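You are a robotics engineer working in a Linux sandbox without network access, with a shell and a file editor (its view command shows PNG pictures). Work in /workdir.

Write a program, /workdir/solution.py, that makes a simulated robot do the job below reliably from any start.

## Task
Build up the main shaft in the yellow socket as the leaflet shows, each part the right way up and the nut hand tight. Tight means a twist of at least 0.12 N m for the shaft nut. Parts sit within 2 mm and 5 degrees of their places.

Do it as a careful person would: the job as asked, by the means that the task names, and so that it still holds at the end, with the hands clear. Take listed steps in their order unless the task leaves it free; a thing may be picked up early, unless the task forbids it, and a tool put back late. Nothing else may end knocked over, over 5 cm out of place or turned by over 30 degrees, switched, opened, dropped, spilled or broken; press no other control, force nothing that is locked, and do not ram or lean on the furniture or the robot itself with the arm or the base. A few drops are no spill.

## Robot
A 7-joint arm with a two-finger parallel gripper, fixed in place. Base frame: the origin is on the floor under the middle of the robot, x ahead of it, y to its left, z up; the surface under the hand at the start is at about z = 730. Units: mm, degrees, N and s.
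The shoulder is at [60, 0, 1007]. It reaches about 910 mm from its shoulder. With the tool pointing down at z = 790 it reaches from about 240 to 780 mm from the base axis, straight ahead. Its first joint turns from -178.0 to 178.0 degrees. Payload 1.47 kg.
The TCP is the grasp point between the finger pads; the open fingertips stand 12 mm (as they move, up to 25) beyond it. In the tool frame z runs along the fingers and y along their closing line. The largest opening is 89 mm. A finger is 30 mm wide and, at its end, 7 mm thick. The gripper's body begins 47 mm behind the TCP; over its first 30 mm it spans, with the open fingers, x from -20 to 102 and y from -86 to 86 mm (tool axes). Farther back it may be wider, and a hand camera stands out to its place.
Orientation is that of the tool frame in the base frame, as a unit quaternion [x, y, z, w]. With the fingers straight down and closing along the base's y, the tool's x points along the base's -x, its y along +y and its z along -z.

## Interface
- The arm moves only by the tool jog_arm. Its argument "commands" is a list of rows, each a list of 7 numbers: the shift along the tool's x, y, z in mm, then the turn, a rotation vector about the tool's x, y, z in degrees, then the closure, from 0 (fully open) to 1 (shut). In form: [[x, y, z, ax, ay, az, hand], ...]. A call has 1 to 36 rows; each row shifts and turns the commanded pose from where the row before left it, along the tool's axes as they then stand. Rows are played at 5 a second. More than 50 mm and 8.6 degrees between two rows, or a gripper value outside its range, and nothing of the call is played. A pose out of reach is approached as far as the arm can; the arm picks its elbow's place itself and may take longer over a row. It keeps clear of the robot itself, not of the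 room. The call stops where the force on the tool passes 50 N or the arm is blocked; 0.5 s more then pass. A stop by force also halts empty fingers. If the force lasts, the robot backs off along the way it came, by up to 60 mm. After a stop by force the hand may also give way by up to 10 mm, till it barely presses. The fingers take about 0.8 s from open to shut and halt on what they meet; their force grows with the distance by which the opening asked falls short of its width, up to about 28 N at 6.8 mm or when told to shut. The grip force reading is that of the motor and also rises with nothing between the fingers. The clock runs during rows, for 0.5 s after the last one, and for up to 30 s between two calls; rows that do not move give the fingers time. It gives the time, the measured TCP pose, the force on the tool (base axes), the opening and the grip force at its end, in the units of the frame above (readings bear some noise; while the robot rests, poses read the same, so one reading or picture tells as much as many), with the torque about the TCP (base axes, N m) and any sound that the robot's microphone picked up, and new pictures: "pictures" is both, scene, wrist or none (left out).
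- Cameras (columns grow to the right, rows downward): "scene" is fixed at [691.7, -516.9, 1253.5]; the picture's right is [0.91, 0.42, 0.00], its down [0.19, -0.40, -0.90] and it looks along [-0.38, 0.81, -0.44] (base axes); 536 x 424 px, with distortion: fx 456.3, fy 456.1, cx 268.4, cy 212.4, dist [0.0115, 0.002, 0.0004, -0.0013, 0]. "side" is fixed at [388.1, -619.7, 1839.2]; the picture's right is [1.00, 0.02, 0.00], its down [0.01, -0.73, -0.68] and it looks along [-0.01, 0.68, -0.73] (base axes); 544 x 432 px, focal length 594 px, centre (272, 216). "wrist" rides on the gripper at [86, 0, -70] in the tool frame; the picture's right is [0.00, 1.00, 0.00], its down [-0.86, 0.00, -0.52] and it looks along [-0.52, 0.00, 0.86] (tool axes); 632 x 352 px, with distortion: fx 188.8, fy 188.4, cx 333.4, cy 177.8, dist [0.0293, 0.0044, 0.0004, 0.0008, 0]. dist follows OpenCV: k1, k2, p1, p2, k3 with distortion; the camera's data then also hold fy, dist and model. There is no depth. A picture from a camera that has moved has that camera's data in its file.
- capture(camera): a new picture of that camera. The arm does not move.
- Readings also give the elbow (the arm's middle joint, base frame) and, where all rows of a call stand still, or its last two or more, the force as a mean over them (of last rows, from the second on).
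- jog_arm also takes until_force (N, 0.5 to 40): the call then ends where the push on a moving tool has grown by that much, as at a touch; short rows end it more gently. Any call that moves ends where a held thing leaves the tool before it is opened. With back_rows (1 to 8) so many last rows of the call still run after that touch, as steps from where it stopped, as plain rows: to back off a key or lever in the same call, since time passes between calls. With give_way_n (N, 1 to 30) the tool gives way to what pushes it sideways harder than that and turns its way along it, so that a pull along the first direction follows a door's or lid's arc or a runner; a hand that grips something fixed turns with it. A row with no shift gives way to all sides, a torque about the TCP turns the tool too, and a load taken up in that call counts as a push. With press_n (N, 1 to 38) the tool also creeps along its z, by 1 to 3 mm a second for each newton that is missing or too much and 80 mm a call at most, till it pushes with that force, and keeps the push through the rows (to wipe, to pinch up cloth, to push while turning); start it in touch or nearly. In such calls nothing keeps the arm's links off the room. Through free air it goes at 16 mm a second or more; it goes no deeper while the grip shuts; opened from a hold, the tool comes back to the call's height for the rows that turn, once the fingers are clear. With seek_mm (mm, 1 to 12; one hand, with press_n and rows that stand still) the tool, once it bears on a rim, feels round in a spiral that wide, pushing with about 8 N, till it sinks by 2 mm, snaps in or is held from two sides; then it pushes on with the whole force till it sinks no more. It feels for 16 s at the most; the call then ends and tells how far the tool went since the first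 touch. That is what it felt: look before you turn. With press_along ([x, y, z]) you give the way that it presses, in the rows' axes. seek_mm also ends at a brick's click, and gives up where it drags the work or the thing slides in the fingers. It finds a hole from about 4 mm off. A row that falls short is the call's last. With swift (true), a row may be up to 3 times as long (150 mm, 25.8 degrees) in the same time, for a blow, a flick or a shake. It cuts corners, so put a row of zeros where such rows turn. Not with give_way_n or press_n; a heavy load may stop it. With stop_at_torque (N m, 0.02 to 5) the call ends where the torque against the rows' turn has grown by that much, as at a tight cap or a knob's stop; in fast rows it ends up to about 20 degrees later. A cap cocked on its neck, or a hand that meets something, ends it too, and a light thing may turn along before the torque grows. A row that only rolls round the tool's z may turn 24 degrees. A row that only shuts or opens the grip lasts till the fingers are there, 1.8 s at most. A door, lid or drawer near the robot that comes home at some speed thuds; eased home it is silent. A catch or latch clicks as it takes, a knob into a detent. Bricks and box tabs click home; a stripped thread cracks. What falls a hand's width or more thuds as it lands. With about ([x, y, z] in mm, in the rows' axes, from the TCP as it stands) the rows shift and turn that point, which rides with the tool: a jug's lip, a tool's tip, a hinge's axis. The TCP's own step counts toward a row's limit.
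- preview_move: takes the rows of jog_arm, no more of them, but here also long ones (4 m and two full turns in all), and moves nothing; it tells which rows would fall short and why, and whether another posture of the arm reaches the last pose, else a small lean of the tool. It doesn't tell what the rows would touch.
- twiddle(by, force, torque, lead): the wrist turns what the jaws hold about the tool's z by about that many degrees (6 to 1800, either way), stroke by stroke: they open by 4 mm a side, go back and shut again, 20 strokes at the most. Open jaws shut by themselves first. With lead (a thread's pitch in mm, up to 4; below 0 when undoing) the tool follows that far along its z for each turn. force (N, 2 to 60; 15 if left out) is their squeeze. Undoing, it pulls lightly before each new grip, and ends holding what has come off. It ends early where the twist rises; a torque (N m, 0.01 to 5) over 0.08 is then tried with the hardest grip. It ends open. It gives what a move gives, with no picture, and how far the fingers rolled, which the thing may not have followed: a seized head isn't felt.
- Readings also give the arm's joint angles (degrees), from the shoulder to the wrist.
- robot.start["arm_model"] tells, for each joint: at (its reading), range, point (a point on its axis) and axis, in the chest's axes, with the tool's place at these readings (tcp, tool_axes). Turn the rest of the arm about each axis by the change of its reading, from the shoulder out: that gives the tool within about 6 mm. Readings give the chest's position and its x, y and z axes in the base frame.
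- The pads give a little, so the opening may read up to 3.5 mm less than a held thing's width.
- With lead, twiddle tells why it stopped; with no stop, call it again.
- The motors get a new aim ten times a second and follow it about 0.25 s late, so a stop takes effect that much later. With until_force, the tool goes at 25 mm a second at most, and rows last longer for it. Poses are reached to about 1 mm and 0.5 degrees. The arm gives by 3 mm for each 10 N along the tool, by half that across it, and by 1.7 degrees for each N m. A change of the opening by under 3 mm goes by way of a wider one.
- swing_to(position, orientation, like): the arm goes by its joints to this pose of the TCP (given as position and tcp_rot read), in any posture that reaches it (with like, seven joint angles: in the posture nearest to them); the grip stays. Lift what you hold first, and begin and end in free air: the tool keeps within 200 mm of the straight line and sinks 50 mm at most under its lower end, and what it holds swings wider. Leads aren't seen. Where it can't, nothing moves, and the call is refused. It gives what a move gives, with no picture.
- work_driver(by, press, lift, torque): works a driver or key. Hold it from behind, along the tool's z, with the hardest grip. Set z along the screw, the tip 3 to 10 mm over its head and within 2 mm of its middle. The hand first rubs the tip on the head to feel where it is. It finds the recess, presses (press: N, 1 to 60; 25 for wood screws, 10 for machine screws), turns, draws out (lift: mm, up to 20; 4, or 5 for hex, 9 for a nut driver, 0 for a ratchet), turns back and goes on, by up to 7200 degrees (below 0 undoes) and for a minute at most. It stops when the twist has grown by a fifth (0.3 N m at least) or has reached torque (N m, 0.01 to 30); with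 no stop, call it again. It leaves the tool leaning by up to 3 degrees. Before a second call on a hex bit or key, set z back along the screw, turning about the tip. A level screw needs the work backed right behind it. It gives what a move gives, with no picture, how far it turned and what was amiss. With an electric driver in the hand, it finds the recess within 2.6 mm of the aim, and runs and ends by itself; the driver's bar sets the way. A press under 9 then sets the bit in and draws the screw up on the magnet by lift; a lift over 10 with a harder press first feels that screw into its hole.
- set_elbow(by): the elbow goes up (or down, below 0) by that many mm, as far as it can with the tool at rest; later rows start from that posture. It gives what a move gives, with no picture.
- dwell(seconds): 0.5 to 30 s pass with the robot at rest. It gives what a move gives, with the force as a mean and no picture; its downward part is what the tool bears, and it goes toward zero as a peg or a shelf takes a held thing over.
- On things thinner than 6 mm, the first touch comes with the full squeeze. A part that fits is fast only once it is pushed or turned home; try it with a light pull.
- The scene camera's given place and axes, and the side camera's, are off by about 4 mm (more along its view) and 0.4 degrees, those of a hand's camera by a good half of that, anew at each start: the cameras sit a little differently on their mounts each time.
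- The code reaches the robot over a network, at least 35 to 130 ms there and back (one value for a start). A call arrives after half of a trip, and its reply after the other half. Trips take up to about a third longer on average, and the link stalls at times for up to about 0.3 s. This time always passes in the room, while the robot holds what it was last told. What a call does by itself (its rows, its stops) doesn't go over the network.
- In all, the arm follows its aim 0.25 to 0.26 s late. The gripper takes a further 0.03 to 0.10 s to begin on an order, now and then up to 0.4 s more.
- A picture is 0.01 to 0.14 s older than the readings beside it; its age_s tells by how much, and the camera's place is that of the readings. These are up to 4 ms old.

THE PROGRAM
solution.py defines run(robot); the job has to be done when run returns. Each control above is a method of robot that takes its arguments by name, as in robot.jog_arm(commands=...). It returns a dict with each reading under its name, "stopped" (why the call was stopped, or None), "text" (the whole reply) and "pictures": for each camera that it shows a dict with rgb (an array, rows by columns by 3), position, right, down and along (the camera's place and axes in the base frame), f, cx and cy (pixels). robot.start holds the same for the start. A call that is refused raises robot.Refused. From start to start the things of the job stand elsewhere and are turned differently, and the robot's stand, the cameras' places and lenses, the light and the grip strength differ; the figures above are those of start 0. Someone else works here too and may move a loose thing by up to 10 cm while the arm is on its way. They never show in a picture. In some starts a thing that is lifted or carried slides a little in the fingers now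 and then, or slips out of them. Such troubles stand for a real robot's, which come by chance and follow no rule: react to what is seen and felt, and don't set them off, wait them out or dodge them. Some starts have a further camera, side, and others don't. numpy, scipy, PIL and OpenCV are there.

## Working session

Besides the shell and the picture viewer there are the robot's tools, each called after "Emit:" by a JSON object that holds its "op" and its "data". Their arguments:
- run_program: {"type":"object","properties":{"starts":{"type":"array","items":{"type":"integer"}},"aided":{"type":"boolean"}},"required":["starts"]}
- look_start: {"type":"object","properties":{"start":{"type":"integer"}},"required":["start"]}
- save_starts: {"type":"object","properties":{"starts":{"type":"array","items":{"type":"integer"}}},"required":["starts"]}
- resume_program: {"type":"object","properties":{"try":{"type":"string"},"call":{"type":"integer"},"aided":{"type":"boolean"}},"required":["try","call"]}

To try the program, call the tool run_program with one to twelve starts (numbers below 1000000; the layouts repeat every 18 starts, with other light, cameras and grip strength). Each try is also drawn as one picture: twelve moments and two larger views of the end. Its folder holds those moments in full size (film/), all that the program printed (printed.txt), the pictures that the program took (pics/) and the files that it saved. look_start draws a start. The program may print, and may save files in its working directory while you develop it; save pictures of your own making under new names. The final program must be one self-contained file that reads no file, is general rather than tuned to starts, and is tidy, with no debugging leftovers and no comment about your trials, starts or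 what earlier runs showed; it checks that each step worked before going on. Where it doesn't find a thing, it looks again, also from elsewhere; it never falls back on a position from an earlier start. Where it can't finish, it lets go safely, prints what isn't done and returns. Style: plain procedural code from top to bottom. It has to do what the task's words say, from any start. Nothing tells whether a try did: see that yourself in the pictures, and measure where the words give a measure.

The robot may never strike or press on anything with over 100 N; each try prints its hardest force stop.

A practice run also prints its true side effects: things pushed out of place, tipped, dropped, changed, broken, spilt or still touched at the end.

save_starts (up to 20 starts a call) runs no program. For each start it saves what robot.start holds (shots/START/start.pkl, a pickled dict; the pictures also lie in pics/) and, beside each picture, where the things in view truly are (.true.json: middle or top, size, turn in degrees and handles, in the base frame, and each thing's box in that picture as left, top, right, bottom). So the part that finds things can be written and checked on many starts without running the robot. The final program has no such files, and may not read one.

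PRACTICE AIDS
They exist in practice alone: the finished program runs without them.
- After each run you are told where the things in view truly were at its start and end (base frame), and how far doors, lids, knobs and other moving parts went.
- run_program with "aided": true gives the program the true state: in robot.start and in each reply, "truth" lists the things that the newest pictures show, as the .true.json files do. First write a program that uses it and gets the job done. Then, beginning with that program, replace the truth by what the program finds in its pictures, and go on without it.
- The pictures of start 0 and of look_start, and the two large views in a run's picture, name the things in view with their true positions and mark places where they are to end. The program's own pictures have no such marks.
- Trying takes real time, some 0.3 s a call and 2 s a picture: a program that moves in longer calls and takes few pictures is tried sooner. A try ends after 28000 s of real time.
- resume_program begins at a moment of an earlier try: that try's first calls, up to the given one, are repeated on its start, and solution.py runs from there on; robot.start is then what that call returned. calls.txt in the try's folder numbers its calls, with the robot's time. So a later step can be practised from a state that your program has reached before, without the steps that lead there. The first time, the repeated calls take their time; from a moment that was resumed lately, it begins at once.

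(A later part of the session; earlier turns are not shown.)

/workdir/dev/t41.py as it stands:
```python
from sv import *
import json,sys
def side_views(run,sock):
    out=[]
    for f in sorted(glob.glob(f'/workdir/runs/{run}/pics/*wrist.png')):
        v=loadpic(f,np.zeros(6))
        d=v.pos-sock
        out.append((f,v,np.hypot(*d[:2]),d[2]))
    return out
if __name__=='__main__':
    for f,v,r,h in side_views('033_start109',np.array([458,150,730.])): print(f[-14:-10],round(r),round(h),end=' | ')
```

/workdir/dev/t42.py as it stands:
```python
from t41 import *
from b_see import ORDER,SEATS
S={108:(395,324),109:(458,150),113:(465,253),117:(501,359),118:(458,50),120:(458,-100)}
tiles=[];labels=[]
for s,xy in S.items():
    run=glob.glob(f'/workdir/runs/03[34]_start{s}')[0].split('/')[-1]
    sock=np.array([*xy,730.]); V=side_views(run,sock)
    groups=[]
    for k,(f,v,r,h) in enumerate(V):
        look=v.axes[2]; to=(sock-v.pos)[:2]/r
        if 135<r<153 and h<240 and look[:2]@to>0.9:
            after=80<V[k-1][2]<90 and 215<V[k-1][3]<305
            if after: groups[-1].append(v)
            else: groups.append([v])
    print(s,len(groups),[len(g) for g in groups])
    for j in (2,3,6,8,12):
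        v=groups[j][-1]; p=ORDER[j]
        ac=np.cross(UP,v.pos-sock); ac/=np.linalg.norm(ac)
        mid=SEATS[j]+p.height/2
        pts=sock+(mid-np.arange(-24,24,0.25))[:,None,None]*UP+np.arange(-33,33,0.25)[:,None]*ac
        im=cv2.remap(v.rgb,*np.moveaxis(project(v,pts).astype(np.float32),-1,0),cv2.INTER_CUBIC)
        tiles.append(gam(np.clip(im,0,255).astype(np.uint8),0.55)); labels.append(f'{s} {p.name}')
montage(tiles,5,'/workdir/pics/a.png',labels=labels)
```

View /workdir/pics/a.png

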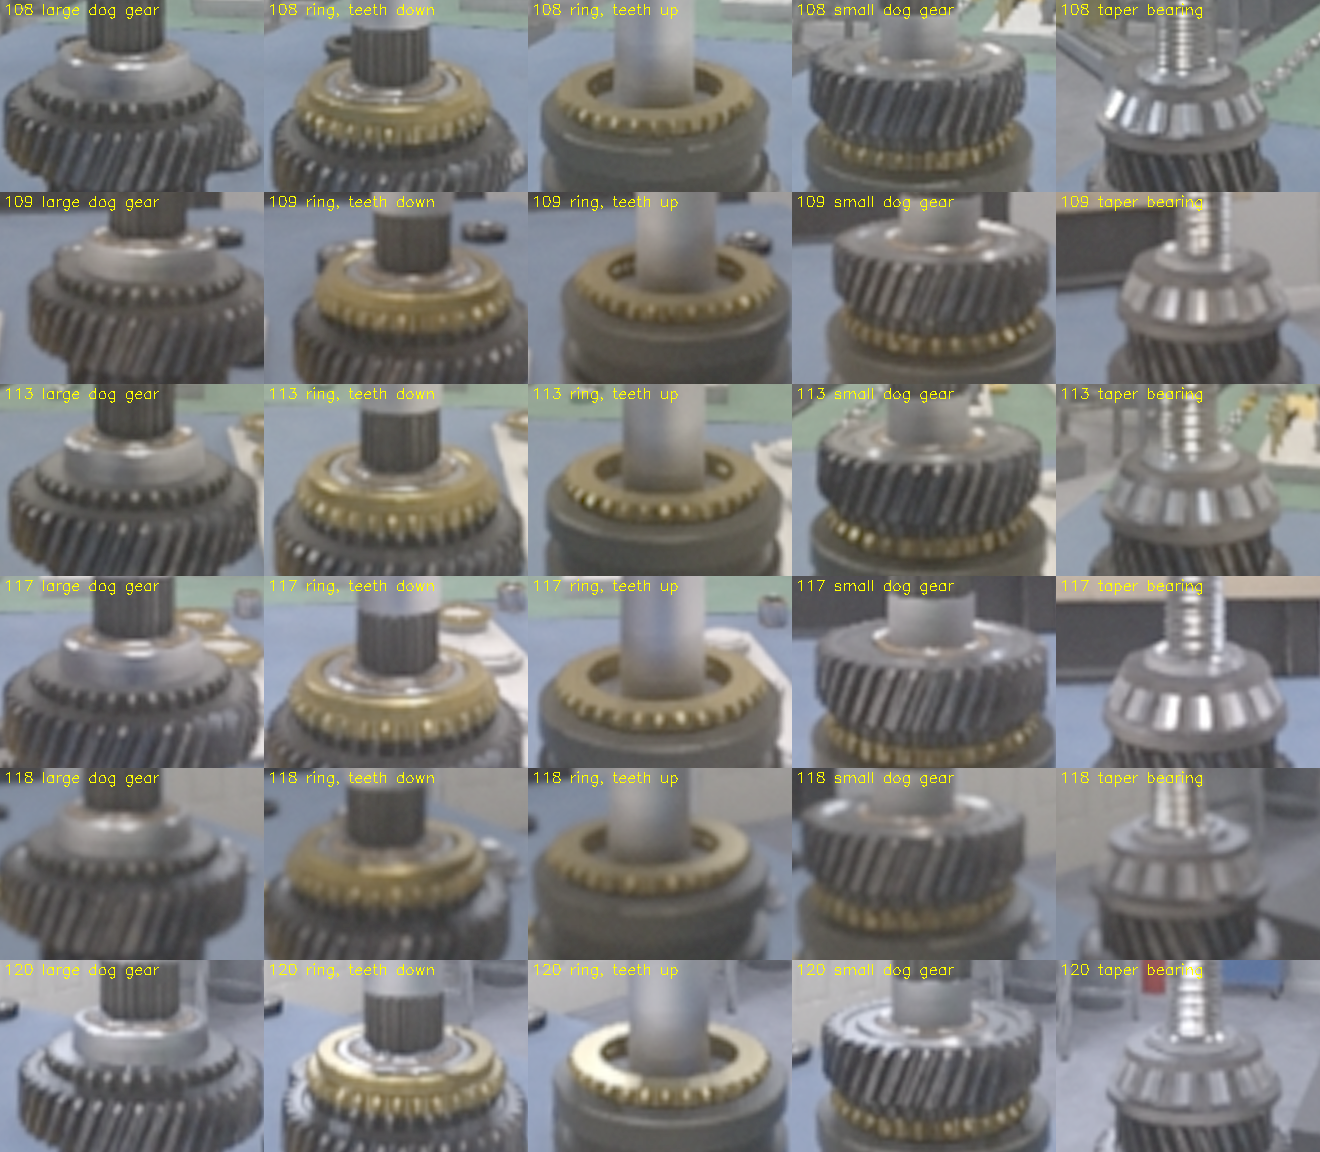

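```bash
cd /workdir/dev; sed -e 's/^S={.*/S={110:(466,394),111:(359,359),112:(501,289),114:(458,-50),115:(359,359),116:(395,465),119:(501,288),121:(359,359),122:(359,359),123:(466,253),124:(458,-100),125:(466,394)}/' -e 's/0\.25)/0.45)/g' -e 's/montage(tiles,5/montage(tiles,10/' -e "s/f'{s} {p.name}'/f'{s}'/" t42.py > t43.py; python3 t43.py; cd ..; cmp solution.py final_a.py && echo same; grep -n -E "open\(|pickle|truth|debug|note\(|keep\(" solution.py; cat runs/03[34]_start*/printed.txt | cut -d: -f1 | sort | uniq -c
```

```text
110 15 [2, 2, 2, 2, 2, 2, 2, 2, 2, 2, 2, 2, 2, 2, 3]
111 15 [2, 2, 2, 2, 2, 2, 2, 2, 2, 2, 2, 2, 2, 2, 3]
112 15 [2, 2, 2, 2, 2, 2, 2, 2, 3, 2, 2, 2, 2, 2, 3]
114 15 [2, 2, 2, 2, 2, 2, 2, 2, 2, 2, 2, 2, 2, 2, 3]
115 15 [2, 2, 2, 2, 2, 2, 2, 2, 2, 2, 2, 2, 2, 2, 3]
116 15 [2, 2, 2, 3, 2, 2, 2, 2, 2, 2, 2, 2, 2, 2, 3]
119 15 [2, 2, 2, 2, 2, 2, 2, 2, 3, 2, 2, 2, 2, 2, 3]
121 15 [2, 2, 2, 2, 2, 2, 2, 2, 2, 2, 2, 2, 2, 2, 3]
122 15 [2, 2, 2, 3, 2, 2, 2, 2, 2, 2, 2, 2, 2, 2, 3]
123 15 [2, 2, 2, 2, 2, 2, 2, 2, 3, 2, 2, 2, 2, 2, 3]
124 15 [2, 2, 2, 2, 2, 2, 2, 2, 2, 2, 2, 2, 2, 2, 3]
125 15 [2, 2, 2, 2, 2, 2, 2, 2, 2, 2, 2, 2, 2, 2, 3]
same
     11 Hanging above its seat, gripped again
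      8 Not gripped where it was seen
      7 Slipped from the fingers
     18 The main shaft is built up and its nut is hand tight.
```

View /workdir/pics/a.png

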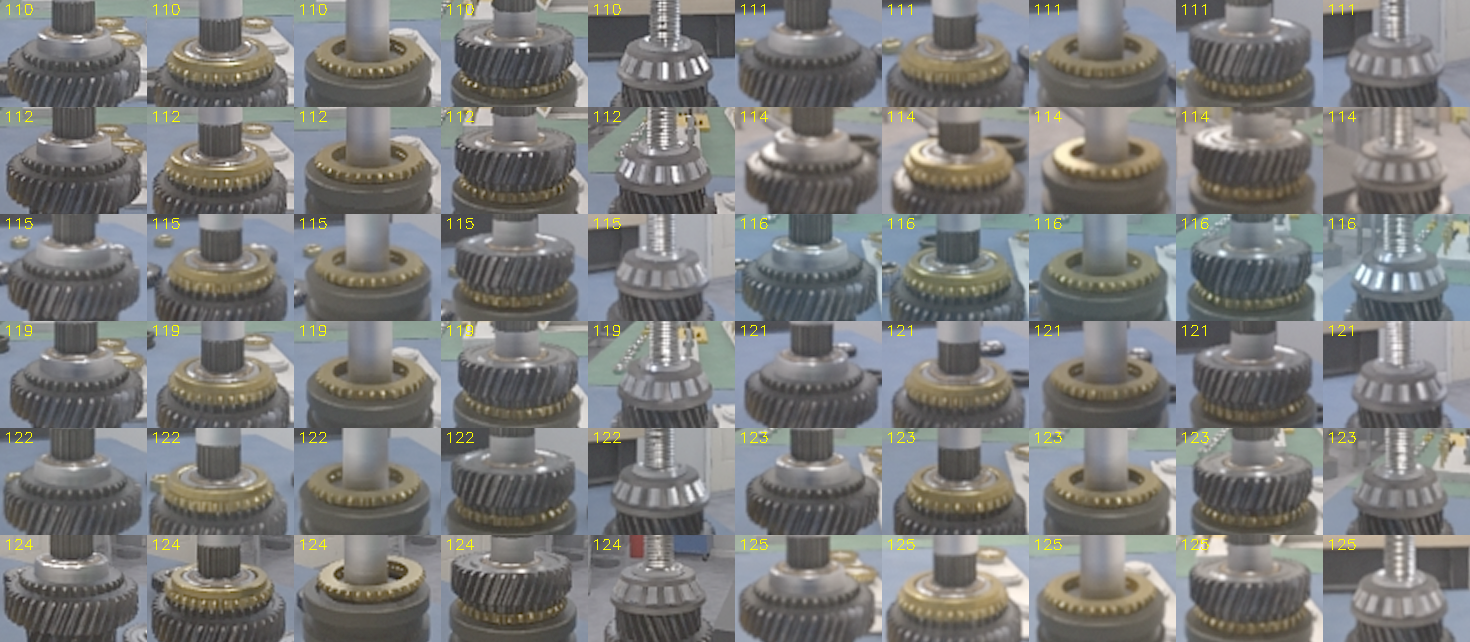

